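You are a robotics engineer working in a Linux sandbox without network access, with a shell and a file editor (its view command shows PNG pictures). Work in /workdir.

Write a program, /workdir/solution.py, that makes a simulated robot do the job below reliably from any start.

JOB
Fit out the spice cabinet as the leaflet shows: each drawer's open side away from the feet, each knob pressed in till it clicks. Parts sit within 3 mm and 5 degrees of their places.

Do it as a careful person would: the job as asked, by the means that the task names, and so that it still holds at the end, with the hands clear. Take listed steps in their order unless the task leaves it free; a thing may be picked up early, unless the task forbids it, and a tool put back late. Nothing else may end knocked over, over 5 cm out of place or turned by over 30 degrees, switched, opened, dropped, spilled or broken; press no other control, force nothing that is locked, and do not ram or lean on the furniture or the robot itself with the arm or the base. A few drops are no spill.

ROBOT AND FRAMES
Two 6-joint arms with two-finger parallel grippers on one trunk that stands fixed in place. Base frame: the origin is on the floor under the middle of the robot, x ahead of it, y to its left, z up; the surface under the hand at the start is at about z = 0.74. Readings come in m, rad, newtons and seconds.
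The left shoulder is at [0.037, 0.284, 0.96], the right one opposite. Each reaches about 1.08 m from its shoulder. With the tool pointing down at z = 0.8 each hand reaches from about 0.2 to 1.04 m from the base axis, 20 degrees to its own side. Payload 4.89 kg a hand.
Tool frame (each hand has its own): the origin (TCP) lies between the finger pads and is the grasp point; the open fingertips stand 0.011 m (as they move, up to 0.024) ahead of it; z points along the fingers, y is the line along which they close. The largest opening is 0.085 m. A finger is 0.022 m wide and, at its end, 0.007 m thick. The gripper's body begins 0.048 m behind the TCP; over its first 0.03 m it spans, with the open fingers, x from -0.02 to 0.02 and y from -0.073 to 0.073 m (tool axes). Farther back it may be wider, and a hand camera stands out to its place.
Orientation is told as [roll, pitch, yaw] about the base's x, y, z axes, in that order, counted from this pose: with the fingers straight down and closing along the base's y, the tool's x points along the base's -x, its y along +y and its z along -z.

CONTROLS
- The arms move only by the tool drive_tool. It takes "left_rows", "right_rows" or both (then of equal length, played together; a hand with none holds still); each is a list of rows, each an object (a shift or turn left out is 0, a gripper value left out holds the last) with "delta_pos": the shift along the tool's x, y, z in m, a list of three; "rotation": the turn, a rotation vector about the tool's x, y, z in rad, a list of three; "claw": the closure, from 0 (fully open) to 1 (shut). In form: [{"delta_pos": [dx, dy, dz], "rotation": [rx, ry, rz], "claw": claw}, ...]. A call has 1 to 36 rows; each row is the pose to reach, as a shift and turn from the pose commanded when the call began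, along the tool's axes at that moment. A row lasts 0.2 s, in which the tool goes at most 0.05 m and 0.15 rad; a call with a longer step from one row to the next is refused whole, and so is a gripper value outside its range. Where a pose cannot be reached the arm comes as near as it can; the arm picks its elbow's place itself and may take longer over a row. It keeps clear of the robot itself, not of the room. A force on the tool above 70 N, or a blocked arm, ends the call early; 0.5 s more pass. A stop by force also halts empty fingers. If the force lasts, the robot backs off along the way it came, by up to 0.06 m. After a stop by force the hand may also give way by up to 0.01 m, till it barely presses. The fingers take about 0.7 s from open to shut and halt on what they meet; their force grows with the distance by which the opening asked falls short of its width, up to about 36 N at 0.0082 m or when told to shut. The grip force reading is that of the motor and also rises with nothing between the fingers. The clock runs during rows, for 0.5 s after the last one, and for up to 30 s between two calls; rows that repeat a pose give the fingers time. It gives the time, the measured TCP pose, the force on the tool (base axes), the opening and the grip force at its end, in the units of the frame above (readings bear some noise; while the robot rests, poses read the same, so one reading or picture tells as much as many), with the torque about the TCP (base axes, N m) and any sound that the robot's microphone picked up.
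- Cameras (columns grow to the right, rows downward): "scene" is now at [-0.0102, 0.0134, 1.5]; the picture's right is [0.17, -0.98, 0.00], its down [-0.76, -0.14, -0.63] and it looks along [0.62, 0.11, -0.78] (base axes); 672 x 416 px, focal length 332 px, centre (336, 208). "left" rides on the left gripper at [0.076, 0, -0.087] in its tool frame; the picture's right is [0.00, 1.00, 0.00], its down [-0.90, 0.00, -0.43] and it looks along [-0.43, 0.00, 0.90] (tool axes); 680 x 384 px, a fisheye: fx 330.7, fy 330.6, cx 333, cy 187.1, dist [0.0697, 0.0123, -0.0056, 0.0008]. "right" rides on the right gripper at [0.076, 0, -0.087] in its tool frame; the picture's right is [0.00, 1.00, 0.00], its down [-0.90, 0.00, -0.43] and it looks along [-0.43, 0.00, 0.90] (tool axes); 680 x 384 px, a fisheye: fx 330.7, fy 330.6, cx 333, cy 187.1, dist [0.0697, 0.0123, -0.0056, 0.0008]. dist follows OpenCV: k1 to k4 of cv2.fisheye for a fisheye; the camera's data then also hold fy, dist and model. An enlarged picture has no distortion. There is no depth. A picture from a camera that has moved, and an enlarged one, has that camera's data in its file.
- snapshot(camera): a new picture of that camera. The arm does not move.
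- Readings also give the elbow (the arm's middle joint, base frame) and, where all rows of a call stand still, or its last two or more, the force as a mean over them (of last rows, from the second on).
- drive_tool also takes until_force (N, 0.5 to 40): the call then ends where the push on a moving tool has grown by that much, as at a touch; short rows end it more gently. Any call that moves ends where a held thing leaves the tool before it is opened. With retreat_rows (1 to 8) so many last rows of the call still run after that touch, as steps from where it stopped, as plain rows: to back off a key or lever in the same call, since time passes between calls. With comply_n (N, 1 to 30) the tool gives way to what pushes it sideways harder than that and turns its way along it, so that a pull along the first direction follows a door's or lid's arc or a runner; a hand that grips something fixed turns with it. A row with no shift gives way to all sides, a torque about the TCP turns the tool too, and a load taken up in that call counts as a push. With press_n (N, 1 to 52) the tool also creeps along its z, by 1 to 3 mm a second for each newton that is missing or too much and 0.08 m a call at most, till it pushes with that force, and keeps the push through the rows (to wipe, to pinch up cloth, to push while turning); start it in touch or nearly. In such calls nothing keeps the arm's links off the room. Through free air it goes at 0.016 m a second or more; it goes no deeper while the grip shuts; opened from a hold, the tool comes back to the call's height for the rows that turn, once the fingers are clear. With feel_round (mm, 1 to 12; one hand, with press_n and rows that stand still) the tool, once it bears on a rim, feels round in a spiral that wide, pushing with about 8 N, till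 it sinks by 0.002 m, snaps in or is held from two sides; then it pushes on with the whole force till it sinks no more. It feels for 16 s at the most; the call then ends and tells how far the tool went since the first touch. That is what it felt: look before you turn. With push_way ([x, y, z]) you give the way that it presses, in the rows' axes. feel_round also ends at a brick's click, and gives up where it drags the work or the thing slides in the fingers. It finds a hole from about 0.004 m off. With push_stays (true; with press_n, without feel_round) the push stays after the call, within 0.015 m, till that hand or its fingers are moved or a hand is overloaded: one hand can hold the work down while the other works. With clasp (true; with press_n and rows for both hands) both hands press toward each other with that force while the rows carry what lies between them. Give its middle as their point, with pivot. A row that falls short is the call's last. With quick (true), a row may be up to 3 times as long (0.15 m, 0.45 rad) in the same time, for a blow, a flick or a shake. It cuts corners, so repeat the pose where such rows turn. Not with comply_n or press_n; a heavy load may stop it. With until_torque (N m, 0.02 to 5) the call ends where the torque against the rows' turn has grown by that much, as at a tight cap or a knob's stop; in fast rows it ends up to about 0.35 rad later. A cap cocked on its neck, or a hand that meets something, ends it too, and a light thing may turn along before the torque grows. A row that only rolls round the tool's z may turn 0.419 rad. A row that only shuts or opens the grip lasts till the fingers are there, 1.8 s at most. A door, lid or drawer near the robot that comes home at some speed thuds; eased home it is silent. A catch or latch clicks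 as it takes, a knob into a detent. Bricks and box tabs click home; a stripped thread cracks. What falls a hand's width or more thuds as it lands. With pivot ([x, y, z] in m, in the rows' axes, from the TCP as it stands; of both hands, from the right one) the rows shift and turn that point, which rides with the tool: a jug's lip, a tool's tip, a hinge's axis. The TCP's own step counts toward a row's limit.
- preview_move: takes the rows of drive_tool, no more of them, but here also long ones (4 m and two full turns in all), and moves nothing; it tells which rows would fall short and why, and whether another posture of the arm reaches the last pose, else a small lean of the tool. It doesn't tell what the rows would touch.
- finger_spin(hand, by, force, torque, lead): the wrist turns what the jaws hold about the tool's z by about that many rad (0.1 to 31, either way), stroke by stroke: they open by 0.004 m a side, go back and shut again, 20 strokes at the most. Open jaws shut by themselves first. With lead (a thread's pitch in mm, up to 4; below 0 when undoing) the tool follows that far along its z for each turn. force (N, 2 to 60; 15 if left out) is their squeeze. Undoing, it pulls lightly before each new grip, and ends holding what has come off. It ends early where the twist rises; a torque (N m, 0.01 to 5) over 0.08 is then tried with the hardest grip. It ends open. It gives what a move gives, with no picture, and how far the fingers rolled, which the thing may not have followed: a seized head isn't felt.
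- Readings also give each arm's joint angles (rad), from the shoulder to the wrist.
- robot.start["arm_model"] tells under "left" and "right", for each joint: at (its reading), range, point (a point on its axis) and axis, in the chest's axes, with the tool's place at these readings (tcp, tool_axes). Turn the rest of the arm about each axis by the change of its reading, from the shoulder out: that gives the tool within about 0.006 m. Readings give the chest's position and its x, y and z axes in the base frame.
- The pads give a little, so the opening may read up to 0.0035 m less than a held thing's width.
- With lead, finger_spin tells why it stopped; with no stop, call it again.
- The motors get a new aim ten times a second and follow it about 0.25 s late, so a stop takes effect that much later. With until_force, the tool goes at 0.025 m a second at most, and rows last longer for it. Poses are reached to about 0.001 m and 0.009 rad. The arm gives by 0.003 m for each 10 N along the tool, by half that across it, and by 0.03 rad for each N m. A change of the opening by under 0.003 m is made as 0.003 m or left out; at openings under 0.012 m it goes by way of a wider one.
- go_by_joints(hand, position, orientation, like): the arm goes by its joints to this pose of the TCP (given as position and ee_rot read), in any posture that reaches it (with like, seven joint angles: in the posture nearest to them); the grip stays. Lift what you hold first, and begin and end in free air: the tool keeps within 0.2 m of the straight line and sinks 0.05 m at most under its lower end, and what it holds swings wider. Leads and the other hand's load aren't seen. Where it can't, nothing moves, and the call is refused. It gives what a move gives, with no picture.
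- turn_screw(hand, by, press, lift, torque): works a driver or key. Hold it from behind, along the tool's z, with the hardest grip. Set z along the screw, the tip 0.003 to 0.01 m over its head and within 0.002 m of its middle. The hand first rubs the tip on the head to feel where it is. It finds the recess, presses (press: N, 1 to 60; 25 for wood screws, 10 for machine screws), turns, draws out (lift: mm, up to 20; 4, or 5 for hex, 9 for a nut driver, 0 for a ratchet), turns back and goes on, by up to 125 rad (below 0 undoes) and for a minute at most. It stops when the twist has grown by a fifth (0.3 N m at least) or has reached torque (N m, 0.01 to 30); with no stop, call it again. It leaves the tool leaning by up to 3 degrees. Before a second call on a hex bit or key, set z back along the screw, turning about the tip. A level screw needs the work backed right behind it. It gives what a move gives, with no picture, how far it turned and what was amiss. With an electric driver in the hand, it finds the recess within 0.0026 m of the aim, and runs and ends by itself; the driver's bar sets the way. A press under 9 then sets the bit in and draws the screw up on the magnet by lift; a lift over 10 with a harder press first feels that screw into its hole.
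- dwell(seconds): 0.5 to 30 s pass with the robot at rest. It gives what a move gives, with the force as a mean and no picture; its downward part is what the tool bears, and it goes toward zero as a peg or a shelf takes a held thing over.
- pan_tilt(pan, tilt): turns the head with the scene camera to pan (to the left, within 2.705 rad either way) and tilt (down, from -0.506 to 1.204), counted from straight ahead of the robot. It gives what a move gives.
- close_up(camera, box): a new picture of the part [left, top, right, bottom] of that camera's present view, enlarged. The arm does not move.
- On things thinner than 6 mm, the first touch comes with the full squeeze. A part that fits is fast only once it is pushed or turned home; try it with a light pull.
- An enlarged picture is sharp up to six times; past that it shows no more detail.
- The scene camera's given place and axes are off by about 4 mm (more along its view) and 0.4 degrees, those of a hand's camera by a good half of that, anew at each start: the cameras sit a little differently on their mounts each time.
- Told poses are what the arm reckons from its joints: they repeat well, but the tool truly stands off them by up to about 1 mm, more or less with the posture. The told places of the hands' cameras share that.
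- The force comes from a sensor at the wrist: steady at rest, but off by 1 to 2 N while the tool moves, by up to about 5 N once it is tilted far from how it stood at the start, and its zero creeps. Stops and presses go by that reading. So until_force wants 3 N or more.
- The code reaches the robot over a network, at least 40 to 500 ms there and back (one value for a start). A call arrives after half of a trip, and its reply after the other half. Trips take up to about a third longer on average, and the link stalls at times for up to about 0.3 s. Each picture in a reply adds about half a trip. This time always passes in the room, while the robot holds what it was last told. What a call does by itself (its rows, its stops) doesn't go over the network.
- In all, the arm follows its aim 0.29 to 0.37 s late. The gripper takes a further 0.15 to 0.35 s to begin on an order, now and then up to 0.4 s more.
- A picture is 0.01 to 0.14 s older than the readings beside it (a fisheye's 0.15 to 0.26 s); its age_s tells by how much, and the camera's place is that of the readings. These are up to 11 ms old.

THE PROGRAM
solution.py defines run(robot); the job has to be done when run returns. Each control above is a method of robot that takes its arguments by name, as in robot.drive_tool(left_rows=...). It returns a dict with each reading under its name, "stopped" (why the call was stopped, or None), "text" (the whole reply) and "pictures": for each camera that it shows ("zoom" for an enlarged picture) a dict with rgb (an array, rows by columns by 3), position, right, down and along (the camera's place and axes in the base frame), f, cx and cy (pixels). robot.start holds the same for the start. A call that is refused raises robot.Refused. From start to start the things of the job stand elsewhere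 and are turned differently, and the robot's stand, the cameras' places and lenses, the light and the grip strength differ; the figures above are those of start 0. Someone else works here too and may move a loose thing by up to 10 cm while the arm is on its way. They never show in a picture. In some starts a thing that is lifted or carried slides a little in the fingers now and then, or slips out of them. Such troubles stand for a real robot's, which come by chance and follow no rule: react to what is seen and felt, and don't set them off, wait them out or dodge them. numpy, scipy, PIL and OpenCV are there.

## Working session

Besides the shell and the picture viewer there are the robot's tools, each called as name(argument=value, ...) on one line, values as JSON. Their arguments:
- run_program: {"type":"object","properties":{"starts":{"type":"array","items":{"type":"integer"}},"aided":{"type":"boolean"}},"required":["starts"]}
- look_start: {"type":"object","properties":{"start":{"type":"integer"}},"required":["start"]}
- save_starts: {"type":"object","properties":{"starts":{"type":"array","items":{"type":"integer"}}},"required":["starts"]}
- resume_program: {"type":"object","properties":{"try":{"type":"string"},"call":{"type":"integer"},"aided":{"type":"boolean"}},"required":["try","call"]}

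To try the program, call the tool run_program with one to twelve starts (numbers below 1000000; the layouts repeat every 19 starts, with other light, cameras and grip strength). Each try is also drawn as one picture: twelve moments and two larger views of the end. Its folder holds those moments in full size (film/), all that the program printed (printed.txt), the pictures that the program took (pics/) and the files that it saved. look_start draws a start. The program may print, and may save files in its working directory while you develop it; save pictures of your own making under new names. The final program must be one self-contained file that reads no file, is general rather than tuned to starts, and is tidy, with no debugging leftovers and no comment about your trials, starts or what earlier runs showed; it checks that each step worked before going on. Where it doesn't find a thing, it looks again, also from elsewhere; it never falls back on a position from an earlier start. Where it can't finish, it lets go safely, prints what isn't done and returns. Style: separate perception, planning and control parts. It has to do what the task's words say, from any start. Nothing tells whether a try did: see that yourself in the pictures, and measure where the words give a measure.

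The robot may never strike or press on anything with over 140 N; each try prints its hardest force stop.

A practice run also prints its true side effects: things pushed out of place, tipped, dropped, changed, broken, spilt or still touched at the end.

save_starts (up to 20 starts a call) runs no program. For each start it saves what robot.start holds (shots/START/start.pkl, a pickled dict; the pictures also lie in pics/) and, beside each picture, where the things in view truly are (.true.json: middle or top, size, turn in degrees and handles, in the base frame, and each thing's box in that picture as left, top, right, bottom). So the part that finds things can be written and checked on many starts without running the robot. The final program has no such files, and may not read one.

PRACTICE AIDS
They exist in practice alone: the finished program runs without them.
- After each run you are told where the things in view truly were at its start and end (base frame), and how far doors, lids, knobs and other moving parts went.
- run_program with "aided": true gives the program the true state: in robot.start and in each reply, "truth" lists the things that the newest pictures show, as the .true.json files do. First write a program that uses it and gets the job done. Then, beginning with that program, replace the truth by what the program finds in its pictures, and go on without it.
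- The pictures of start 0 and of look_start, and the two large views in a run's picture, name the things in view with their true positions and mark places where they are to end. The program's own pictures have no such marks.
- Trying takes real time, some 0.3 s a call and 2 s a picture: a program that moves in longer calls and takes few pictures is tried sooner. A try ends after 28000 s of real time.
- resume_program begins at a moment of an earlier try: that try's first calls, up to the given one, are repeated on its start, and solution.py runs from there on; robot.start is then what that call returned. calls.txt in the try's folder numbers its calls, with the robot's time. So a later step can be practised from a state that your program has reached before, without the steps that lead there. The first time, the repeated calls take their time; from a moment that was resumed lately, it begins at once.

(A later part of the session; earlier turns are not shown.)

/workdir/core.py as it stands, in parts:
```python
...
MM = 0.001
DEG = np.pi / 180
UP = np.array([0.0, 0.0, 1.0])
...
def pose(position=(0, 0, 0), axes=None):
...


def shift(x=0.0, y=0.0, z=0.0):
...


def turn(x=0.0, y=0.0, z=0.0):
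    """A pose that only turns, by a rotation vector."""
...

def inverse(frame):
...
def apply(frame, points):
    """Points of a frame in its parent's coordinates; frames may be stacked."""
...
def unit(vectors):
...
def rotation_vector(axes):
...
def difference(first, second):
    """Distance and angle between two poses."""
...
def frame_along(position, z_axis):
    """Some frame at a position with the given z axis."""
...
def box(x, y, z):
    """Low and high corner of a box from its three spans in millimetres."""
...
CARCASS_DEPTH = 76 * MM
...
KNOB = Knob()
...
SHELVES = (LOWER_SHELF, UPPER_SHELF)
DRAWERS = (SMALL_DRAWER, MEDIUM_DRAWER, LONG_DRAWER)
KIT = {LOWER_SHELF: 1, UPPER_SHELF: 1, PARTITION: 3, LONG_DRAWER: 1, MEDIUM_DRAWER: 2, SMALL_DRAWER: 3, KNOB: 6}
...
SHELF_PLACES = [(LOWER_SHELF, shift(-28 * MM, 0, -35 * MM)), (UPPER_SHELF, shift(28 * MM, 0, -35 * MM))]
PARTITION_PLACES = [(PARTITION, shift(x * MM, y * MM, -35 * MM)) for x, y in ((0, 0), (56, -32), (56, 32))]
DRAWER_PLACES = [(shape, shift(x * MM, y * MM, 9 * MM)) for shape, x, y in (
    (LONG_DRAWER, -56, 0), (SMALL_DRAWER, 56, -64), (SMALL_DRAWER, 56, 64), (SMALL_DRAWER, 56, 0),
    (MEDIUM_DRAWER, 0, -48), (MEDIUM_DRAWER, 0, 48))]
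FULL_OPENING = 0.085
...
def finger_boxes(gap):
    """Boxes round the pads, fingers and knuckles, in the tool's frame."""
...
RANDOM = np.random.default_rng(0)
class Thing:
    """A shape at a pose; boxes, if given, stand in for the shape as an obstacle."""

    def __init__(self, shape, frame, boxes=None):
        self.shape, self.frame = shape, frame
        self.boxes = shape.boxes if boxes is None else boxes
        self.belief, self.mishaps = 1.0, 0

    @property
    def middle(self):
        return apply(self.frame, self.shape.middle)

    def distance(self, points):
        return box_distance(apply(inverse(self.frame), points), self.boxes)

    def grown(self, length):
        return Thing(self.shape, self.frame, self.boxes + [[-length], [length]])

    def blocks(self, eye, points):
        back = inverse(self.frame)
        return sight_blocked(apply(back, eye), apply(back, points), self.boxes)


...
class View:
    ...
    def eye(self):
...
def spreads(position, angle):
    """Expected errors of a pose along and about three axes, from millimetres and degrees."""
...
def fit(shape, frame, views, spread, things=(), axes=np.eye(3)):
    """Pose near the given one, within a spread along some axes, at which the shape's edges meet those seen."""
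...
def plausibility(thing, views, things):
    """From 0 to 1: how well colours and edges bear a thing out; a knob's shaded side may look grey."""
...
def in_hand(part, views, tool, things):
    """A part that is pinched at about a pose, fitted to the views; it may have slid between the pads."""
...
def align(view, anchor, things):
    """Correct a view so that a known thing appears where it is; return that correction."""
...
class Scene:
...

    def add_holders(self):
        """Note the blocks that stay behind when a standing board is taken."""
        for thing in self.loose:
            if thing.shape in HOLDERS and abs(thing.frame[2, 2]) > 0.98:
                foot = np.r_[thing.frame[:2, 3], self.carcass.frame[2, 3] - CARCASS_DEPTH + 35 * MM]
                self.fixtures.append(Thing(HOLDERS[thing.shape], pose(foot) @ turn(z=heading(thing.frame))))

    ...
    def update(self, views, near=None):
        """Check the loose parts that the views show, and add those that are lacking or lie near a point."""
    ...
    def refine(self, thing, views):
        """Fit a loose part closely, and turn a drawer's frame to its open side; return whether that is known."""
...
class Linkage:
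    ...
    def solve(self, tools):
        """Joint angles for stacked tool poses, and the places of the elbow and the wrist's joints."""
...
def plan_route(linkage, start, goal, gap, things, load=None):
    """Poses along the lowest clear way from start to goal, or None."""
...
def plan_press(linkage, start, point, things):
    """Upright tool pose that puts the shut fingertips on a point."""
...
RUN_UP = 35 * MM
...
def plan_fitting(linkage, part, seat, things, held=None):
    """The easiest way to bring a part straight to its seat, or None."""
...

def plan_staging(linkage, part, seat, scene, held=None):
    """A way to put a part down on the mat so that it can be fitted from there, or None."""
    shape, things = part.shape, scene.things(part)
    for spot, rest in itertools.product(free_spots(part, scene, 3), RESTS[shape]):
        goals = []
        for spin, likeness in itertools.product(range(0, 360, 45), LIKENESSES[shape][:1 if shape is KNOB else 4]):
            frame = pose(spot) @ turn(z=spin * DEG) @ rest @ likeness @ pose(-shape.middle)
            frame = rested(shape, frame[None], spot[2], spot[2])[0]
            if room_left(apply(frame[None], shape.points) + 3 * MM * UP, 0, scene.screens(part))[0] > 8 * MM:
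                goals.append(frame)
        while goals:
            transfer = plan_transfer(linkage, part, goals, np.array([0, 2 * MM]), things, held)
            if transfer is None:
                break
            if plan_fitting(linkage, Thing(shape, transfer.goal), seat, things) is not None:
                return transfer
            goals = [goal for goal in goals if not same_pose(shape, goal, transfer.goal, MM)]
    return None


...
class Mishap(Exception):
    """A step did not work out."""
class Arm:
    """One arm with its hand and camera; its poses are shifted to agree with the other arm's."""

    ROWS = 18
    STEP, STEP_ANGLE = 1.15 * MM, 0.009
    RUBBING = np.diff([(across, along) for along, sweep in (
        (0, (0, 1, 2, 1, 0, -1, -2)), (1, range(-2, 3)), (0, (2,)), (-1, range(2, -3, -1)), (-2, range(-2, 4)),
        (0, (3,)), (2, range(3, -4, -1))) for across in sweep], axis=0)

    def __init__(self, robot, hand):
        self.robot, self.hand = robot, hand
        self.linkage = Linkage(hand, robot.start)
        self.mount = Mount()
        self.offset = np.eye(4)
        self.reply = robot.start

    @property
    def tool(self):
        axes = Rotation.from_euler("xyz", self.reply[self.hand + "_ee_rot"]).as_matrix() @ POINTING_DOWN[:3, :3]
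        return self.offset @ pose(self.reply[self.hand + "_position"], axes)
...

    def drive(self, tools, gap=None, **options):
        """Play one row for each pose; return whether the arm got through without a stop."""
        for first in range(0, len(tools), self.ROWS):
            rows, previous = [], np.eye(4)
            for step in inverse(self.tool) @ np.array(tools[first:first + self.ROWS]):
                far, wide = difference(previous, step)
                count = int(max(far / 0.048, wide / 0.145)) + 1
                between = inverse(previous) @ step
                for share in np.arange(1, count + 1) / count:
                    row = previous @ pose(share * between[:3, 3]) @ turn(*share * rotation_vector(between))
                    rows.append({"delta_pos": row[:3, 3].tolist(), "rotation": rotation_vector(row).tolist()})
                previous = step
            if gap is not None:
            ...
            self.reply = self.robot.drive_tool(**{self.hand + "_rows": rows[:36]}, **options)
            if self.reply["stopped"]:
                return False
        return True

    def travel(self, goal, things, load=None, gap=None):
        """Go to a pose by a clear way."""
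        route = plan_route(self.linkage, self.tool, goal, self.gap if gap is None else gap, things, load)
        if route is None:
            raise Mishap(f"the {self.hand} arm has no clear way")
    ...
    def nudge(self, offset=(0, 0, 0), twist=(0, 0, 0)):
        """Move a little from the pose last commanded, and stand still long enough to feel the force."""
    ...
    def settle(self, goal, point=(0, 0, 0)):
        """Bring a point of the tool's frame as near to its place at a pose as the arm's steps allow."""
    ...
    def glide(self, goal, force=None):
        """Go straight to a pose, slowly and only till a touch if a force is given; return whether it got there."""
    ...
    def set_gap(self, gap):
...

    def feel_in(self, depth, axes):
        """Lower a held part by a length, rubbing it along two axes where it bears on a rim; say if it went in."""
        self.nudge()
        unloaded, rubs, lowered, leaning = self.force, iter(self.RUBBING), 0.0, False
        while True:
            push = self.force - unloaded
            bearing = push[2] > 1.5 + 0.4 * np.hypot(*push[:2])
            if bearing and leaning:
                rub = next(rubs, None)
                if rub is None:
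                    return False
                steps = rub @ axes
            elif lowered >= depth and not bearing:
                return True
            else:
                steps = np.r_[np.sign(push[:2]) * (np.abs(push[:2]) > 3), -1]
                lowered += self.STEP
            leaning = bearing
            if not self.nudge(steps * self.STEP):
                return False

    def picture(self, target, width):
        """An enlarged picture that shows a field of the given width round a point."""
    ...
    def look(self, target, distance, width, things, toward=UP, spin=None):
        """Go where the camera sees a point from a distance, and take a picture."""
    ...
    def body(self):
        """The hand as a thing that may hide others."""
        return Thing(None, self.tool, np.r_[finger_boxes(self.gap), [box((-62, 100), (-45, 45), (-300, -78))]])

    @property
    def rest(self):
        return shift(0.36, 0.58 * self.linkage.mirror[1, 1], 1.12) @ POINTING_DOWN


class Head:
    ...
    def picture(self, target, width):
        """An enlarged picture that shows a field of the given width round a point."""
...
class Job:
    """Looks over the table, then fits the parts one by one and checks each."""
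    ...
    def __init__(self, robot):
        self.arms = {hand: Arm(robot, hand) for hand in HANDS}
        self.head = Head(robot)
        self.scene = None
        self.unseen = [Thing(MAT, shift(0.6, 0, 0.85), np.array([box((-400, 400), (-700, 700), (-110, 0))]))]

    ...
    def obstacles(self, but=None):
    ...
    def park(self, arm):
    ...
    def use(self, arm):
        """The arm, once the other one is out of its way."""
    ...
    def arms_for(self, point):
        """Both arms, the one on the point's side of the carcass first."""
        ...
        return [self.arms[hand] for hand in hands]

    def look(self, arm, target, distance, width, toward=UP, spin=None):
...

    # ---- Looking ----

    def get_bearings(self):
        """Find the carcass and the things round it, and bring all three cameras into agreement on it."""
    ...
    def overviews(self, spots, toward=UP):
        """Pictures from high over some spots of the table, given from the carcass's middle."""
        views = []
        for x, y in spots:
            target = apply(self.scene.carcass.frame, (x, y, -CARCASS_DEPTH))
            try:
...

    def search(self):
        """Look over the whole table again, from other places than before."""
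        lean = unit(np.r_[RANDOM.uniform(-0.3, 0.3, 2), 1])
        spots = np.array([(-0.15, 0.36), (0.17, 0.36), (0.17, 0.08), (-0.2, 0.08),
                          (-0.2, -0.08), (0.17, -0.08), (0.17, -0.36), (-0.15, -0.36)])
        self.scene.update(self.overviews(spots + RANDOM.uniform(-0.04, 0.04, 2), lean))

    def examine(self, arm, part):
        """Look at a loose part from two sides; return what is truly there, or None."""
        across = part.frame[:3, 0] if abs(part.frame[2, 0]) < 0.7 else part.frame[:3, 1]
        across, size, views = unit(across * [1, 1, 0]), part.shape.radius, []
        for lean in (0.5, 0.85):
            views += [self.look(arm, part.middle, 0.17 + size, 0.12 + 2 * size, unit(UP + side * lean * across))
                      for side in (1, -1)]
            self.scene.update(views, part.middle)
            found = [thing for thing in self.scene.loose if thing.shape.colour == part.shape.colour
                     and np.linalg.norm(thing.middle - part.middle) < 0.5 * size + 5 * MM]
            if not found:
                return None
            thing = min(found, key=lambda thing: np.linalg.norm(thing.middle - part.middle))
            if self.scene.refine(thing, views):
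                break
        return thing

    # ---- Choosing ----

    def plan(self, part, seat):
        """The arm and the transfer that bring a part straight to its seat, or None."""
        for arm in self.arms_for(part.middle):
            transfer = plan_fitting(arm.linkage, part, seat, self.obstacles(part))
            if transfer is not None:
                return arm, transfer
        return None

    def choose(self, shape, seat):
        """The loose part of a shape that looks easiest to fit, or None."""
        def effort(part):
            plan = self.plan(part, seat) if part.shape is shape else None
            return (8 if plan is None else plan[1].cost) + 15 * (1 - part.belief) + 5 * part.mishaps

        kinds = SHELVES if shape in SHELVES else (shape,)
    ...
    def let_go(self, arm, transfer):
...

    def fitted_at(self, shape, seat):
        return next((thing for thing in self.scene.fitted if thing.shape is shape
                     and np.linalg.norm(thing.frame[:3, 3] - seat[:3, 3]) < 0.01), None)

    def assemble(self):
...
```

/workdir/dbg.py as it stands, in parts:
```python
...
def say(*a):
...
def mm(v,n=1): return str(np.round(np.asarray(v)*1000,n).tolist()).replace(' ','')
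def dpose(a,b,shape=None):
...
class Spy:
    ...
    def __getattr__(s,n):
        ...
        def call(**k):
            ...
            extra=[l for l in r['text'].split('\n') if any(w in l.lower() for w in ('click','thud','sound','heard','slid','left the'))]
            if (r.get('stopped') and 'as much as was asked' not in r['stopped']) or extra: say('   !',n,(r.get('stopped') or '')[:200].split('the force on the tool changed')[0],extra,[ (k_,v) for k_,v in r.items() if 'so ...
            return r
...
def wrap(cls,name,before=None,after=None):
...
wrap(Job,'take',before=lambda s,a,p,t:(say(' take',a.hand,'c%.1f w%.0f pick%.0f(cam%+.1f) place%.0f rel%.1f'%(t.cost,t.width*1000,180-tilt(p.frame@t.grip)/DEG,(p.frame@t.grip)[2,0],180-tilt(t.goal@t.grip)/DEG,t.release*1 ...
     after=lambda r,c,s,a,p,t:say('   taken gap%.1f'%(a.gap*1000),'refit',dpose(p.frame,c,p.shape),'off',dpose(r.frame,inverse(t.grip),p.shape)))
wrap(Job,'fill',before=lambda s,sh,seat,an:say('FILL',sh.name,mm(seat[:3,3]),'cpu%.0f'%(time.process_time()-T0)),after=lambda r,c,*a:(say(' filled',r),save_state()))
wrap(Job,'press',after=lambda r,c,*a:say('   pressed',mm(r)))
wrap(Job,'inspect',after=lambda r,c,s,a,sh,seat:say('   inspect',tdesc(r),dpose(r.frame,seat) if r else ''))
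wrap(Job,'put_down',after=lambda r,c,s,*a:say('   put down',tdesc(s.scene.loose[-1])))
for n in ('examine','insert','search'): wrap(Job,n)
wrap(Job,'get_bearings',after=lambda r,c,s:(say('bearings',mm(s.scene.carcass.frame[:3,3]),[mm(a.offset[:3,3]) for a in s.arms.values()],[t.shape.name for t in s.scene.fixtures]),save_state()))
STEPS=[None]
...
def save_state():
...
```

```bash
cd /workdir && export OMP_NUM_THREADS=1 && python - <<'E'
def sub(f,a,b,n=1):
    s=open(f).read(); assert s.count(a)>=1,(f,a); open(f,'w').write(s.replace(a,b) if n==0 else s.replace(a,b,n))
f='src/g_control.py'
sub(f,'''    RUBBING = np.diff([(across, along) for along, sweep in (
        (0, (0, 1, 2, 1, 0, -1, -2)), (1, range(-2, 3)), (0, (2,)), (-1, range(2, -3, -1)), (-2, range(-2, 4)),
        (0, (3,)), (2, range(3, -4, -1))) for across in sweep], axis=0)
''','''    SPIRAL = [np.array([(1, 0, 0), (0, 1, 0), (-1, 0, 0), (0, -1, 0)])[side % 4]
              for side in range(13) for _ in range(side // 2 + 1)]
''')
sub(f,'''        self.reply = robot.start

    @property
    def tool''','''        self.reply = robot.start
        self.load, self.transfer, self.clicked = None, None, False

    @property
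    def tool''')
sub(f,'''    def drive(self, tools''','''    @property
    def held(self):
        """The load, which is known in the tool's frame, as a thing in the room."""
        return Thing(self.load.shape, self.tool @ self.load.frame)

    def drive(self, tools''')
sub(f,'''            if self.reply["stopped"]:
                return False
        return True

    def travel(self, goal, things, load=None, gap=None):
        """Go to a pose by a clear way."""
        route = plan_route(self.linkage, self.tool, goal, self.gap if gap is None else gap, things, load)
''','''            self.clicked |= "heard: snap" in self.reply["text"]
            if self.load is not None and self.gap < 0.5 * self.transfer.width:
                raise Mishap(f"the {self.load.shape.name} has slipped from the fingers")
            if self.reply["stopped"]:
                return False
        return True

    def travel(self, goal, things, gap=None):
        """Go to a pose by a clear way."""
        route = plan_route(self.linkage, self.tool, goal, self.gap if gap is None else gap, things, self.load)
''')
sub(f,'''    def feel_in(self, depth, axes):
        """Lower a held part by a length, rubbing it along two axes where it bears on a rim; say if it went in."""
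        self.nudge()
        unloaded, rubs, lowered, leaning = self.force, iter(self.RUBBING), 0.0, False
        while True:
            push = self.force - unloaded
            bearing = push[2] > 1.5 + 0.4 * np.hypot(*push[:2])
            if bearing and leaning:
                rub = next(rubs, None)
                if rub is None:
                    return False
                steps = rub @ axes
            elif lowered >= depth and not bearing:
                return True
            else:
                steps = np.r_[np.sign(push[:2]) * (np.abs(push[:2]) > 3), -1]
                lowered += self.STEP
            leaning = bearing
            if not self.nudge(steps * self.STEP):
                return False
''','''    def let_go(self):
        """Open the fingers a little and draw them back."""
        self.load = None
        self.set_gap(max(self.transfer.opening, min(FULL_OPENING, self.gap + 6 * MM)))
        self.glide(self.tool @ shift(z=-RUN_UP))

    def feel_in(self, depth):
        """Lower a held part by a length, rubbing it round where it bears on a rim; say if it went in."""
        self.nudge()
        unloaded, rubs, lowered, leaning, steps = self.force, iter(self.SPIRAL), 0.0, False, np.zeros(3)
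        while True:
            push = self.force - unloaded
            bearing = push[2] > 1.5 + 0.4 * np.hypot(*push[:2])
            guided = np.sign(push) * (np.abs(push) > (3 if steps[:2].any() else 1.4)) * (1, 1, 0)
            if bearing and leaning:
                steps = guided if guided.any() and not steps[:2].any() else next(rubs, None)
                if steps is None:
                    return False
            elif lowered >= depth and not bearing:
                return True
            else:
                steps = guided - UP
                lowered += self.STEP
            leaning = bearing
            if not self.nudge(steps * self.STEP):
                return False
''')
sub(f,'''        """The hand as a thing that may hide others."""
        return Thing(None, self.tool, np.r_[finger_boxes(self.gap), [box((-62, 100), (-45, 45), (-300, -78))]])
''','''        """The hand and the arm's links as things that may hide others."""
        joints = apply(self.offset, self.linkage.solve(self.tool[None])[1][0])
        links = [Thing(None, frame_along(start, end - start),
                       np.array([box((-55, 55), (-55, 55), (-50, 50 + np.linalg.norm(end - start) / MM))]))
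                 for start, end in zip(joints, joints[1:])]
        return links + [Thing(None, self.tool, np.r_[finger_boxes(self.gap), [box((-62, 100), (-45, 45), (-300, -78))]])]
''')
sub(f,'shift(0.36, 0.58 * self','shift(0.45, 0.62 * self')

f='src/f_planning.py'
sub(f,'''def plan_staging(linkage, part, seat, scene, held=None):
    """A way to put a part down on the mat so that it can be fitted from there, or None."""''','''def plan_staging(linkage, part, scene, useful, held=None):
    """A way to put a part down on the mat so that it passes the test `useful`, or None."""''')
sub(f,'''            if plan_fitting(linkage, Thing(shape, transfer.goal), seat, things) is not None:''','''            if useful(Thing(shape, transfer.goal)):''')

f='src/h_job.py'
s=open(f).read()
i=s.index('    def search(self):')
s=s[:i]+'''    def search(self):
        """Look over the whole table again, from other places than before."""
        lean = unit(np.r_[RANDOM.uniform(-0.3, 0.3, 2), 1])
        spots = np.array([(-0.15, 0.36), (0.17, 0.36), (0.17, 0.08), (-0.2, 0.08),
                          (-0.2, -0.08), (0.17, -0.08), (0.17, -0.36), (-0.15, -0.36)])
        self.scene.update(self.overviews(spots + RANDOM.uniform(-0.04, 0.04, 2), lean))

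    def look_round(self, point):
        """Look for what has gone from a point, or has fallen there."""
        x, y = apply(inverse(self.scene.carcass.frame), point)[:2]
        self.scene.update(self.overviews([(x, y)], unit([-0.25, 0, 1])) + self.overviews([(x, y)], unit([0.25, 0, 1])), point)

    def examine(self, part):
        """Look at a loose part from two sides or more; return what is truly there, or None."""
        across = part.frame[:3, 0] if abs(part.frame[2, 0]) < 0.7 else part.frame[:3, 1]
        across, size, place, views, thing = unit(across * [1, 1, 0]), part.shape.radius, part.middle, [], None
        for lean in (0.5, 0.85):
            views += self.looks(place, 0.17 + size, 0.12 + 2 * size, [unit(UP + side * lean * across) for side in (1, -1)])
            self.scene.update(views, place)
            found = [thing for thing in self.scene.loose if thing.shape.colour == part.shape.colour
                     and np.linalg.norm(thing.middle - place) < 0.5 * size + 5 * MM]
            thing = min(found, key=lambda thing: np.linalg.norm(thing.middle - place), default=None)
            if thing is None or views and self.scene.refine(thing, views):
                break
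        return thing if views else None

    def inspect(self, shape, seat):
        """The part as it is seen in its seat, or None."""
        top, screens = np.r_[seat[:2, 3], apply(seat, shape.corners)[:, 2].max()], self.scene.screens()
        for toward in (UP, unit([-0.3, 0.3, 1])):
            views = self.looks(top, 0.2, 0.3, [toward])
            if views:
                part = Thing(shape, fit(shape, seat, views, spreads((1, 1, 0.1), (0.2, 0.2, 0.5)), screens))
                if plausibility(part, views, screens) > 0.6:
                    return part
        return None

    # ---- Choosing ----

    def plan(self, part, seat, but=None):
        """The arm and the transfer that bring a part straight to its seat, or None."""
        plans = []
        for arm in self.arms_for(part.middle):
            transfer = plan_fitting(arm.linkage, part, seat, self.obstacles(but or part))
            if transfer is not None:
                plans.append((arm, transfer))
                if transfer.cost < 3:
                    break
        return min(plans, key=lambda plan: plan[1].cost, default=None)

    def choose(self, shape, seat):
        """The loose part of a shape that looks easiest to fit, or None."""
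        def effort(part):
            plan = self.plan(part, seat) if part.shape is shape else None
            return (8 if plan is None else plan[1].cost) + 15 * (1 - part.belief) + 5 * part.mishaps

        kinds = SHELVES if shape in SHELVES else (shape,)
        return min((part for part in self.scene.loose if part.shape in kinds), key=effort, default=None)

    # ---- Handling ----

    def take(self, arm, part, transfer):
        """Grip a loose part and lift it."""
        shape, others = part.shape, self.scene.screens(part)
        self.use(arm).travel(part.frame @ transfer.grip @ shift(z=-RUN_UP), self.obstacles(), gap=transfer.opening)
        arm.transfer, arm.clicked, self.trouble_spot = transfer, False, part.middle
        views = [arm.picture(part.middle, 0.03 + 2.4 * shape.radius)]
        part.frame = fit(shape, part.frame, views, spreads((1, 1, 0.5), 0.7), others)
        if plausibility(part, views, others) < 0.6:
            raise Mishap(f"the {shape.name} is no longer where it was")
        grasp = part.frame @ transfer.grip
        arm.glide(grasp, force=8)
        if difference(arm.tool, grasp)[0] > 3 * MM:
            arm.glide(grasp @ shift(z=-RUN_UP))
            raise Mishap(f"the fingers met something on their way to the {shape.name}")
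        arm.settle(grasp)
        off = inverse(arm.tool) @ grasp
        arm.set_gap(0)
        if not -4 * MM < arm.gap - transfer.width < 3 * MM:
            arm.let_go()
            raise Mishap(f"the fingers did not get hold of the {shape.name}")
        self.scene.loose.remove(part)
        arm.load = Thing(shape, shift(off[0, 3], 0, off[2, 3]) @ turn(y=rotation_vector(off)[1]) @ inverse(transfer.grip))
        if not arm.glide(shift(z=30 * MM) @ arm.tool):
            raise Mishap(f"the {shape.name} did not come up: {arm.reply['stopped']}")

    def measure(self, arm, anchor):
        """Find where the load sits in the hand; return the correction that a thing near it gives for the hand's pose."""
        part, screens = arm.held, self.scene.screens(anchor)
        near = arm.picture(part.middle - self.HOVER * UP, 0.1 + 2 * part.shape.radius)
        far = self.head.picture(part.middle - self.HOVER * UP, 0.15 + 2 * part.shape.radius)
        far.screens = arm.body
        correction = align(near, anchor, screens + [part])
        align(far, anchor, screens + [part])
        tool = correction @ arm.tool
        part = in_hand(Thing(part.shape, tool @ arm.load.frame), [near, far], tool, self.scene.screens())
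        if part.belief < 0.35:
            raise Mishap(f"the {part.shape.name} is not seen in the hand")
        arm.load.frame = inverse(tool) @ part.frame
        return correction

    def insert(self, arm, anchor):
        """Bring the held part over its seat, feel it in, lower it and let it go."""
        load, goal, release = arm.load, arm.transfer.goal, arm.transfer.release
        foot = apply(goal, load.shape.corners)[:, 2].min()
        depth = anchor.frame[2, 3] - foot
        nose = apply(inverse(goal), np.r_[goal[:2, 3], foot])

        def tool_at(height):
            return inverse(correction) @ shift(z=height) @ goal @ inverse(load.frame)

        correction = np.eye(4)
        for _ in range(3):
            for _ in range(3):
                arm.travel(tool_at(depth + self.HOVER), self.obstacles())
                correction = self.measure(arm, anchor)
                far, wide = difference(arm.tool, tool_at(depth + self.HOVER))
                if far < 3 * MM and wide < 2 * DEG:
                    break
            arm.glide(tool_at(depth + 2 * MM))
            arm.settle(tool_at(depth + 2 * MM), apply(load.frame, nose))
            if arm.feel_in(2 * MM + min(6 * MM, 0.45 * depth)):
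                arm.glide(shift(z=tool_at(release or -3 * MM)[2, 3] - arm.tool[2, 3]) @ arm.tool, force=10)
                if arm.tool[2, 3] - tool_at(release)[2, 3] < 3 * MM:
                    return arm.let_go()
            arm.glide(shift(z=tool_at(depth + self.HOVER)[2, 3] - arm.tool[2, 3]) @ arm.tool)
        raise Mishap(f"the {load.shape.name} does not go in")

    def put_down(self, arm):
        """Set the held part down on the mat, at its transfer's goal."""
        goal, shape = arm.transfer.goal, arm.load.shape
        arm.travel(shift(z=25 * MM) @ goal @ inverse(arm.load.frame), self.obstacles())
        view = arm.picture(arm.held.middle, 0.03 + 2.4 * shape.radius)
        arm.load.frame = inverse(arm.tool) @ in_hand(arm.held, [view], arm.tool, []).frame
        arm.glide(shift(z=8 * MM) @ goal @ inverse(arm.load.frame))
        arm.glide(shift(z=arm.transfer.release or -2 * MM) @ goal @ inverse(arm.load.frame), force=4)
        self.scene.loose.append(arm.held)
        arm.let_go()

    def stage(self, part, seat):
        """Lay a part that can't be fitted from where it is somewhere better."""
        for arm in self.arms_for(part.middle):
            transfer = plan_staging(arm.linkage, part, self.scene, lambda laid: self.plan(laid, seat, part) is not None)
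            if transfer is not None:
                self.take(arm, part, transfer)
                return self.put_down(arm)
        raise Mishap(f"there is no way to take the {part.shape.name}")

    def press(self, arm, part, proud, force):
        """Push a part home with the shut fingers; return how far its top then stands over where it should."""
        top = np.r_[part.frame[:2, 3], apply(part.frame, part.shape.corners)[:, 2].max()]
        things = self.obstacles() + [Thing(part.shape, shift(z=proud) @ part.frame)]
        tool = plan_press(arm.linkage, arm.tool, top, self.obstacles())
        arm.travel(shift(z=proud + 10 * MM) @ tool, things, gap=0)
        arm.glide(shift(z=-12 * MM) @ tool, force=force)
        height = arm.tool[2, 3] - tool[2, 3]
        arm.glide(shift(z=RUN_UP) @ arm.tool)
        return height

    def finish(self, arm, shape, seat, proud):
        """Press a part that stands in its seat home, and see that it is there."""
        self.trouble_spot = seat[:3, 3]
        for force in (35, 40) if shape is KNOB else (12, 25):
            proud = self.press(arm, Thing(shape, seat), max(proud, 0) + 3 * MM, force)
            if proud < 1 * MM and (arm.clicked or shape is not KNOB):
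                break
        if proud < -5 * MM:
            raise Mishap(f"the {shape.name} is not in its seat")
        if proud > 1.5 * MM:
            self.scene.loose.append(Thing(shape, shift(z=proud) @ seat))
            raise Mishap(f"the {shape.name} stands proud")
        self.scene.fitted.append(self.inspect(shape, seat) or Thing(shape, seat))

    # ---- Putting things right ----

    def unload(self, arm):
        """Put what a hand still holds down on a free spot, or else straight below."""
        arm.set_gap(0)
        transfer = plan_staging(arm.linkage, arm.held, self.scene, lambda laid: True, arm.transfer)
        if transfer is not None:
            arm.transfer = transfer
            return self.put_down(arm)
        arm.glide(shift(z=-0.2) @ arm.tool, force=4)
        self.trouble_spot = arm.held.middle
        arm.let_go()

    def recover(self):
        """After a mishap: empty the hands and lift them; return whether one had a load."""
        loaded = [arm for arm in self.arms.values() if arm.load is not None]
        for arm in loaded:
            try:
                self.trouble_spot = None
                self.unload(arm)
            except Mishap as mishap:
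                print(mishap)
                if arm.load is not None:
                    self.trouble_spot, gone = arm.held.middle, arm.gap < 0.5 * arm.transfer.width
                    if not gone:
                        arm.glide(shift(z=-0.2) @ arm.tool, force=4)
                        arm.let_go()
                    arm.load = None
        for arm in self.arms.values():
            if arm.tool[2, 3] < 0.95:
                arm.glide(shift(z=0.96 - arm.tool[2, 3]) @ arm.tool)
        return bool(loaded)

    # ---- The work ----

    def attempt(self, shape, seat, anchor):
        """Take one step toward filling a seat: look for a part, lay it better, or fit it."""
        part = self.choose(shape, seat)
        if part is None:
            return self.search()
        part.mishaps += 1
        self.trouble_spot = part.middle
        part = self.examine(part)
        if part is None:
            raise Mishap(f"the {shape.name} is not where it was seen")
        if part.shape is shape:
            plan = self.plan(part, seat)
            if plan is None:
                return self.stage(part, seat)
            arm, transfer = plan
            self.take(arm, part, transfer)
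            self.insert(arm, anchor)
            self.finish(arm, shape, seat, transfer.release)

    def fill(self, shape, seat, anchor):
        """Try some times to fit a part of a shape at a seat."""
        for _ in range(self.TRIES):
            if self.scene.fitted_at(shape, seat):
                return
            try:
                self.attempt(shape, seat, anchor)
            except (Mishap, self.robot.Refused) as mishap:
                print(mishap)
                if self.recover() and self.inspect(shape, seat):
                    self.finish(self.arms_for(seat[:3, 3])[0], shape, seat, 5 * MM)
                elif self.trouble_spot is not None:
                    self.look_round(self.trouble_spot)

    def steps(self):
        """The leaflet's steps, each a list of a shape, its seat and the thing that takes it."""
        carcass = self.scene.carcass
        for places in (SHELF_PLACES, PARTITION_PLACES, DRAWER_PLACES):
            yield [(shape, carcass.frame @ place, carcass) for shape, place in places]
        drawers = [thing for thing in self.scene.fitted if thing.shape in DRAWERS]
        yield [(KNOB, drawer.frame, drawer) for drawer in drawers[1:] + drawers[:1]]

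    def assemble(self):
        for step in self.steps():
            for task in step + step:
                self.fill(*task)
            if not all(self.scene.fitted_at(shape, seat) for shape, seat, _ in step):
                return

    def run(self):
        try:
            self.get_bearings()
            self.assemble()
        except (Mishap, self.robot.Refused) as mishap:
            print(mishap)
            self.recover()
        for arm in self.arms.values():
            self.park(arm)
        fitted = [thing.shape for thing in self.scene.fitted] if self.scene else []
        missing = [f"{count - fitted.count(shape)} x {shape.name}" for shape, count in KIT.items() if fitted.count(shape) < count]
        print("Not fitted: " + ", ".join(missing) if missing else "The cabinet is fitted out.")


def run(robot):
    Job(robot).run()
'''
s=s.replace('''        self.arms = {hand''','''        self.robot = robot
        self.arms = {hand''').replace('''        self.scene = None
''','''        self.scene, self.trouble_spot = None, None
''')
s=s.replace('''    # ---- Looking ----
''','''    def looks(self, target, distance, width, directions):
        """Pictures of a point from as many of the directions as a hand can get to."""
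        views = []
        for toward in directions:
            for arm in self.arms_for(target):
                try:
                    views.append(self.look(arm, target, distance, width, toward))
                    break
                except Mishap as mishap:
                    print(mishap)
        return views

    # ---- Looking ----
''')
i=s.index('        views = []\n        for x, y in spots:'); j=s.index('    def search(self)')
s=s[:i]+'''        return [view for x, y in spots
                for view in self.looks(apply(self.scene.carcass.frame, (x, y, -CARCASS_DEPTH)), 0.42, 0.5, [toward])]

'''+s[j:]
open(f,'w').write(s)
sub('src/d_scene.py','''    def add_holders(self):''','''    def fitted_at(self, shape, seat):
        return any(thing.shape is shape and difference(thing.frame, seat)[0] < 0.01 for thing in self.fitted)

    def add_holders(self):''')

f='dbg.py'
sub(f,"dpose(r.frame,inverse(t.grip),p.shape)))","dpose(a.load.frame,inverse(t.grip),p.shape)))")
sub(f,"wrap(Job,'fill',before=lambda s,sh,seat,an:say('FILL',sh.name,mm(seat[:3,3]),'cpu%.0f'%(time.process_time()-T0)),after=lambda r,c,*a:(say(' filled',r),save_state()))",
 "wrap(Job,'attempt',before=lambda s,sh,seat,an:(save_state(),say('ATTEMPT',sh.name,mm(seat[:3,3]),'cpu%.0f'%(time.process_time()-T0))))")
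sub(f,"after=lambda r,c,s,a,sh,seat:say('   inspect'","after=lambda r,c,s,sh,seat:say('   inspect'")
sub(f,"for n in ('examine','insert','search'): wrap(Job,n)","for n in ('examine','insert','finish','stage'): wrap(Job,n)\nfor n in ('search','look_round','recover','unload'): wrap(Job,n,before=lambda s,*a,n=n:say(' '+n.upper(),*[mm(x,0) for x in a if isinstance(x,np.ndarray)]))\nwrap(Arm,'look')")
sub(f,",after=lambda r,c,s:(say('bearings',mm(s.scene.carcass.frame[:3,3]),[mm(a.offset[:3,3]) for a in s.arms.values()],[t.shape.name for t in s.scene.fixtures]),save_state()))",",after=lambda r,c,s:say('bearings',mm(s.scene.carcass.frame[:3,3]),[mm(a.offset[:3,3]) for a in s.arms.values()],[t.shape.name for t in s.scene.fixtures]))")
sub(f,"[ (k_,v) for k_,v in r.items() if 'sound' in k_])","[ (k_,v) for k_,v in r.items() if 'sound' in k_ or 'heard' in k_])")
sub(f,"[:200].split","[:400].split")
E
./build.sh x0.py; python -c "import solution"; rm -f trace.txt; python -m pyflakes core.py 2>/dev/null | head
```

```text
(no output)
```

run_program(starts=[0,2,3], aided=true)

```text
start 0: the program ran to its end; ended at 1242 s after 599 calls; force stops 0; side effects: none; picture: runs/015_start0/film.png
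truly, at the start (base frame, m): three-groove shelf middle [0.685, -0.225, 0.784], turned -90.0 degrees; one-groove shelf middle [0.625, -0.225, 0.784], turned -90.0 degrees; partition middle [0.545, -0.155, 0.784], turned -90.0 degrees; partition middle [0.545, -0.225, 0.784], turned -90.0 degrees; partition middle [0.545, -0.295, 0.784], turned -90.0 degrees; small spice drawer middle [0.675, 0.418, 0.787], turned -90.0 degrees; small spice drawer middle [0.675, 0.325, 0.787], turned -90.0 degrees; small spice drawer middle [0.773, 0.214, 0.764], turned 91.0 degrees; medium spice drawer middle [0.577, 0.299, 0.787], turned 136.0 degrees; medium spice drawer middle [0.428, 0.221, 0.787], turned 95.0 degrees; long spice drawer middle [0.435, 0.386, 0.787], turned 68.0 degrees; peg knob middle [0.421, -0.117, 0.76], turned -84.0 degrees; peg knob middle [0.424, -0.004, 0.76], turned 86.0 degrees; peg knob middle [0.49, -0.246, 0.76], turned -36.0 degrees; peg knob middle [0.486, -0.111, 0.76], turned -41.0 degrees; peg knob middle [0.545, -0.094, 0.76], turned 175.0 degrees
truly, at the end (base frame, m): three-groove shelf middle [0.608, 0.05, 0.79], turned -90.0 degrees; one-groove shelf middle [0.552, 0.051, 0.79], turned -90.0 degrees; partition middle [0.636, 0.018, 0.79], turned -90.0 degrees; partition middle [0.636, 0.082, 0.79], turned -90.0 degrees; partition middle [0.58, 0.05, 0.79], turned -91.0 degrees; small spice drawer middle [0.636, -0.014, 0.795], turned -90.0 degrees; small spice drawer middle [0.636, 0.114, 0.795], turned -89.0 degrees; small spice drawer middle [0.637, 0.05, 0.795], turned -90.0 degrees; medium spice drawer middle [0.58, 0.002, 0.796], turned -90.0 degrees; medium spice drawer middle [0.428, 0.221, 0.787], turned 95.0 degrees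; long spice drawer middle [0.524, 0.049, 0.795], turned -90.0 degrees; peg knob middle [0.421, -0.117, 0.76], turned -84.0 degrees; peg knob middle [0.424, -0.004, 0.76], turned 86.0 degrees; peg knob middle [0.491, -0.246, 0.76], turned -36.0 degrees; peg knob middle [0.487, -0.111, 0.76], turned -41.0 degrees; peg knob middle [0.545, -0.094, 0.76], turned 175.0 degrees
the medium drawer is no longer where it was
the medium drawer is no longer where it was
the medium drawer is no longer where it was
the medium drawer is no longer where it was
the medium drawer is no longer where it was
the medium drawer is no longer where it was
the medium drawer is no longer where it was
the medium drawer is no longer where it was
the medium drawer is no longer where it was
the medium drawer is no longer where it was
the medium drawer is no longer where it was
the medium drawer is no longer where it was
the medium drawer is no longer where it was
the medium drawer is no longer where it was
the medium drawer is no longer where it was
the medium drawer is no longer where it was
Not fitted: 1 x medium drawer, 6 x knob

start 2: the program ran to its end; ended at 1578 s after 806 calls; force stops 0; side effects: none; picture: runs/015_start2/film.png
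truly, at the start (base frame, m): three-groove shelf middle [0.635, -0.275, 0.784], turned -90.0 degrees; one-groove shelf middle [0.575, -0.275, 0.784], turned -90.0 degrees; partition middle [0.495, -0.205, 0.784], turned -90.0 degrees; partition middle [0.495, -0.275, 0.784], turned -90.0 degrees; partition middle [0.495, -0.345, 0.784], turned -90.0 degrees; small spice drawer middle [0.625, 0.368, 0.787], turned -90.0 degrees; small spice drawer middle [0.625, 0.275, 0.787], turned -90.0 degrees; small spice drawer middle [0.73, -0.049, 0.785], turned 174.0 degrees; medium spice drawer middle [0.525, 0.34, 0.787], turned -90.0 degrees; medium spice drawer middle [0.532, 0.17, 0.787], turned 171.0 degrees; long spice drawer middle [0.393, 0.32, 0.787], turned -103.0 degrees; peg knob middle [0.36, -0.318, 0.76], turned -40.0 degrees; peg knob middle [0.397, 0.02, 0.76], turned -162.0 degrees; peg knob middle [0.371, -0.166, 0.76], turned 106.0 degrees; peg knob middle [0.384, -0.255, 0.76], turned -93.0 degrees; peg knob middle [0.372, -0.116, 0.76], turned -40.0 degrees
truly, at the end (base frame, m): three-groove shelf middle [0.558, 0.0, 0.79], turned -90.0 degrees; one-groove shelf middle [0.502, 0.001, 0.79], turned -90.0 degrees; partition middle [0.586, 0.032, 0.79], turned -90.0 degrees; partition middle [0.53, 0.0, 0.79], turned -90.0 degrees; partition middle [0.586, -0.031, 0.79], turned 90.0 degrees; small spice drawer middle [0.586, -0.064, 0.795], turned -90.0 degrees; small spice drawer middle [0.587, 0.0, 0.795], turned -90.0 degrees; small spice drawer middle [0.587, 0.064, 0.795], turned -90.0 degrees; medium spice drawer middle [0.53, -0.048, 0.795], turned -90.0 degrees; medium spice drawer middle [0.53, 0.048, 0.795], turned -90.0 degrees;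 long spice drawer middle [0.474, 0.0, 0.795], turned -90.0 degrees; peg knob middle [0.587, 0.064, 0.841], turned -68.0 degrees; peg knob middle [0.53, 0.048, 0.841], turned 82.0 degrees; peg knob middle [0.587, 0.0, 0.841], turned 172.0 degrees; peg knob middle [0.53, -0.048, 0.841], turned -5.0 degrees; peg knob middle [0.474, 0.0, 0.841], turned 39.0 degrees
the small drawer is no longer where it was
the right arm fell short
the knob is no longer where it was
the knob is no longer where it was
the knob is no longer where it was
the knob is no longer where it was
the knob is no longer where it was
the knob is no longer where it was
the knob is no longer where it was
The cabinet is fitted out.

start 3: the program ran to its end; ended at 551 s after 313 calls; force stops 0; side effects: none; picture: runs/015_start3/film.png
truly, at the start (base frame, m): three-groove shelf middle [0.735, -0.225, 0.784], turned -90.0 degrees; one-groove shelf middle [0.675, -0.225, 0.784], turned -90.0 degrees; partition middle [0.595, -0.155, 0.784], turned -90.0 degrees; partition middle [0.595, -0.225, 0.784], turned -90.0 degrees; partition middle [0.595, -0.295, 0.784], turned -90.0 degrees; small spice drawer middle [0.725, 0.418, 0.787], turned -90.0 degrees; small spice drawer middle [0.725, 0.325, 0.787], turned -90.0 degrees; small spice drawer middle [0.813, 0.194, 0.778], turned -90.0 degrees; medium spice drawer middle [0.625, 0.39, 0.787], turned -90.0 degrees; medium spice drawer middle [0.636, 0.277, 0.787], turned 127.0 degrees; long spice drawer middle [0.525, 0.315, 0.787], turned -90.0 degrees; peg knob middle [0.654, -0.09, 0.76], turned 52.0 degrees; peg knob middle [0.483, -0.086, 0.76], turned -7.0 degrees; peg knob middle [0.539, -0.272, 0.758], turned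 21.0 degrees; peg knob middle [0.547, -0.092, 0.758], turned 22.0 degrees; peg knob middle [0.476, -0.278, 0.76], turned 38.0 degrees
truly, at the end (base frame, m): three-groove shelf middle [0.662, 0.05, 0.79], turned -91.0 degrees; one-groove shelf middle [0.606, 0.051, 0.79], turned -91.0 degrees; partition middle [0.702, -0.193, 0.758], turned -90.0 degrees; partition middle [0.69, 0.018, 0.79], turned -90.0 degrees; partition middle [0.634, 0.051, 0.79], turned -91.0 degrees; small spice drawer middle [0.725, 0.418, 0.787], turned -90.0 degrees; small spice drawer middle [0.725, 0.325, 0.787], turned -90.0 degrees; small spice drawer middle [0.813, 0.194, 0.778], turned -90.0 degrees; medium spice drawer middle [0.625, 0.39, 0.787], turned -90.0 degrees; medium spice drawer middle [0.636, 0.277, 0.787], turned 127.0 degrees; long spice drawer middle [0.525, 0.315, 0.787], turned -90.0 degrees; peg knob middle [0.654, -0.09, 0.76], turned 52.0 degrees; peg knob middle [0.484, -0.083, 0.76], turned -7.0 degrees; peg knob middle [0.539, -0.272, 0.758], turned 21.0 degrees; peg knob middle [0.547, -0.092, 0.758], turned 22.0 degrees; peg knob middle [0.478, -0.28, 0.76], turned 38.0 degrees
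the partition does not go in
the partition is not in its seat
Not fitted: 1 x partition, 1 x long drawer, 2 x medium drawer, 3 x small drawer, 6 x knob
```

```bash
cd /workdir; cat > tr.sh <<'E'
#!/bin/bash
# tr.sh run [from] [to] : compact trace
awk -v a=${2:-0} -v b=${3:-99999} '{ if (match($0,/^\[[0-9]+\]/)) n=substr($0,2,RLENGTH-2)+0; if (n>=a && n<=b) print }' runs/$1/trace.txt | grep -v "glide f1[02] \|^      \(gone\|new\) knob" | cut -c1-${W:-260}
E
chmod +x tr.sh; W=700 ./tr.sh 015_start3 170
```

```text
[212]    feel False 55 ..-1>0.2,-0.2,0.4 ..-1>0.2,-0.3,0.4 ..-1>-0.1,-0.3,2.7 ..-1>-0.5,-0.5,4.8 +1..>-2.4,-0.8,6.8 .+1.>-1.7,-1.9,6.5 -1..>1.2,-0.8,5.7 -1..>1.7,-0.1,4.4 .-1.>1.4,0.8,4.2 .-1.>1.0,0.6,4.2 +1..>-0.1,1.3,4.4 +1..>-1.5,0.7,4.6 +1..>-2.0,0.3,4.6 .+1.>-1.4,-1.9,6.2 .+1.>-0.6,-1.9,4.3 .+1.>-0.5,-1.9,4.4 -1..>0.6,-1.7,4.0 -1..>1.2,-0.5,3.8 -1..>1.6,-0.1,4.2 -1..>1.8,-0.1,4.3 .-1.>1.4,-0.6,3.8 .-1.>3.1,1.9,4.3 .-1.>2.6,2.8,4.1 .-1.>1.2,3.0,3.9 +1..>-1.8,2.2,5.2 +1..>-2.7,3.2,5.3 +1..>-5.0,2.8,5.8 +1..>-6.9,3.0,6.0 +1..>-8.8,1.6,6.0 .+1.>-8.1,0.9,5.9 .+1.>-2.8,-0.7,6.7 .+1.>-0.9,-1.8,4.9 .+1.>-0.3,-2.2,5.4 .+1.>-0.5,-2.3,5.7 -1..>0.9,-2.6,5.1 -1..>1.6,-2.0,4.5 -1..>1.4,-0.3,4.4 -1..>
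[216]    align right [0.4,0.0,0.2][-0.0,-0.0,0.2] sup1.00 n 89
[216]    align scene [-0.4,0.2,-0.0][0.0,-0.0,-0.0] sup0.96 n 163
[216]    in_hand [-0.1,-0.3,-0.5][-0.1,-1.0,0.8] partition [687.0,19.0,873.0] tilt1.3 b0.99 ~partition e[-0.6,0.8,-0.3] tilt1 dyaw-179.9 ['0.99', '0.94']
[226]    feel True 8 ..-1>0.0,-0.3,0.2 ..-1>-0.1,-0.3,0.7 ..-1>-0.1,-0.0,0.4 ..-1>0.1,0.0,0.4 ..-1>0.1,0.0,0.2 ..-1>0.1,-0.2,0.1
[232]    pressed 0.1
[234]    inspect partition [687.0,19.0,790.0] tilt0.0 b1.00 ~partition e[1.3,0.5,-0.3] tilt0 dyaw-0.1 [0.4,-0.2,-0.0][0.0,0.0,-0.2]
[234] ATTEMPT partition [686.7,82.7,789.7] cpu93
[238]  update 2s 
[238]  refine True partition [595.0,-155.0,782.0] tilt0.6 b0.94 ~partition e[0.4,0.4,-1.7] tilt0 dyaw-179.6
[238]  take right c0.0 w6 pick1(cam-0.0) place0 rel0.0
[243]    taken gap6.0 refit [-0.7,-0.5,0.1][0.0,-0.0,-0.6] off [-0.0,0.0,0.2][-0.0,0.0,0.0]
[246]    align right [0.9,0.3,0.5][-0.0,-0.0,0.1] sup0.99 n 91
[246]    align scene [-0.1,0.3,-0.4][-0.0,-0.0,-0.1] sup0.96 n 158
[246]    in_hand [-0.1,-0.2,-0.4][-0.0,0.0,0.2] partition [689.0,83.0,872.0] tilt0.2 b0.96 ~partition e[0.2,0.9,-0.7] tilt0 dyaw179.7 ['0.96', '0.88']
[255]    feel True 8 ..-1>-0.1,0.0,0.1 ..-1>-0.1,-0.2,0.2 ..-1>-0.1,-0.2,0.4 ..-1>-0.1,-0.4,0.2 ..-1>-0.1,-0.2,0.3 ..-1>-0.4,-0.2,0.3
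[260]    align right [0.7,-0.0,0.5][-0.0,-0.0,0.1] sup0.98 n 93
[260]    align scene [-0.2,0.3,-0.4][-0.0,-0.0,-0.1] sup0.97 n 158
[260]    in_hand [1.1,0.1,0.3][0.1,0.9,-0.1] partition [687.0,82.0,872.0] tilt0.9 b0.99 ~partition e[-0.5,0.8,4.0] tilt1 dyaw-179.7 ['0.99', '0.87']
[278]    feel True 13 ..-1>-0.4,-0.3,2.4 ..-1>-0.5,-0.4,3.1 +1..>-2.0,-0.6,2.9 .+1.>-1.8,-1.7,3.0 -1..>1.3,-1.8,2.0 ..-1>1.5,-1.7,1.7 +1-1-1>-0.8,-0.4,3.3 ..-1>-0.4,-0.7,3.3 -1..>1.2,-0.4,2.2 .-1.>2.6,1.2,1.5 ..-1>3.1,1.6,0.9
[283]    align right [-2.6,0.1,-0.5][-0.0,-0.0,0.5] sup0.92 n 89
[283]    align scene [-2.4,-0.1,-1.0][-0.0,0.0,0.4] sup0.95 n 165
[283]    in_hand [0.3,-0.4,-0.0][-0.1,0.8,-0.0] partition [683.0,83.0,871.0] tilt0.9 b0.98 ~partition e[-4.1,0.7,2.8] tilt0 dyaw-179.7 ['0.98', '0.87']
[286]    align right [-2.2,-0.1,-0.1][-0.0,-0.0,0.6] sup0.99 n 95
[286]    align scene [-2.4,-0.1,-1.0][-0.0,0.0,0.4] sup0.96 n 161
[286]    in_hand [0.4,0.0,0.3][-0.1,-1.4,0.4] partition [686.0,83.0,872.0] tilt1.6 b0.98 ~partition e[-4.5,0.1,3.0] tilt1 dyaw-179.9 ['0.98', '0.89']
[295]    feel True 8 ..-1>0.0,-0.5,-2.2 ..-1>0.4,-0.2,-1.8 ..-1>-1.6,-0.3,-1.1 -1.-1>0.9,-0.2,-2.0 ..-1>1.3,-0.1,-1.9 ..-1>0.9,0.0,-1.9
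[297] MISHAP in insert the partition does not go in
[297]  RECOVER
[297]  UNLOAD
[300]    in_hand [-0.2,-0.1,-0.2][-0.1,-0.5,-0.3] partition [701.0,-229.0,810.0] tilt0.5 b0.98 ~partition e[-1.2,-0.2,3.6] tilt1 dyaw-179.7 ['0.98']
[302]    glide f4 left [0.2,0.1,6.2] F [-0.2  0.1  1.1]
[304]    put down partition [702.0,-229.0,788.0] tilt0.2 b1.00 ~partition e[-0.3,0.4,-18.1] tilt1 dyaw179.9
[308]    inspect partition [684.0,82.0,790.0] tilt0.1 b1.00 [-2.5,-1.0,0.0][0.0,-0.1,0.1]
[311]    pressed -12.1
[311] MISHAP in finish the partition is not in its seat
[311]  RECOVER
[313] END cpu97
```

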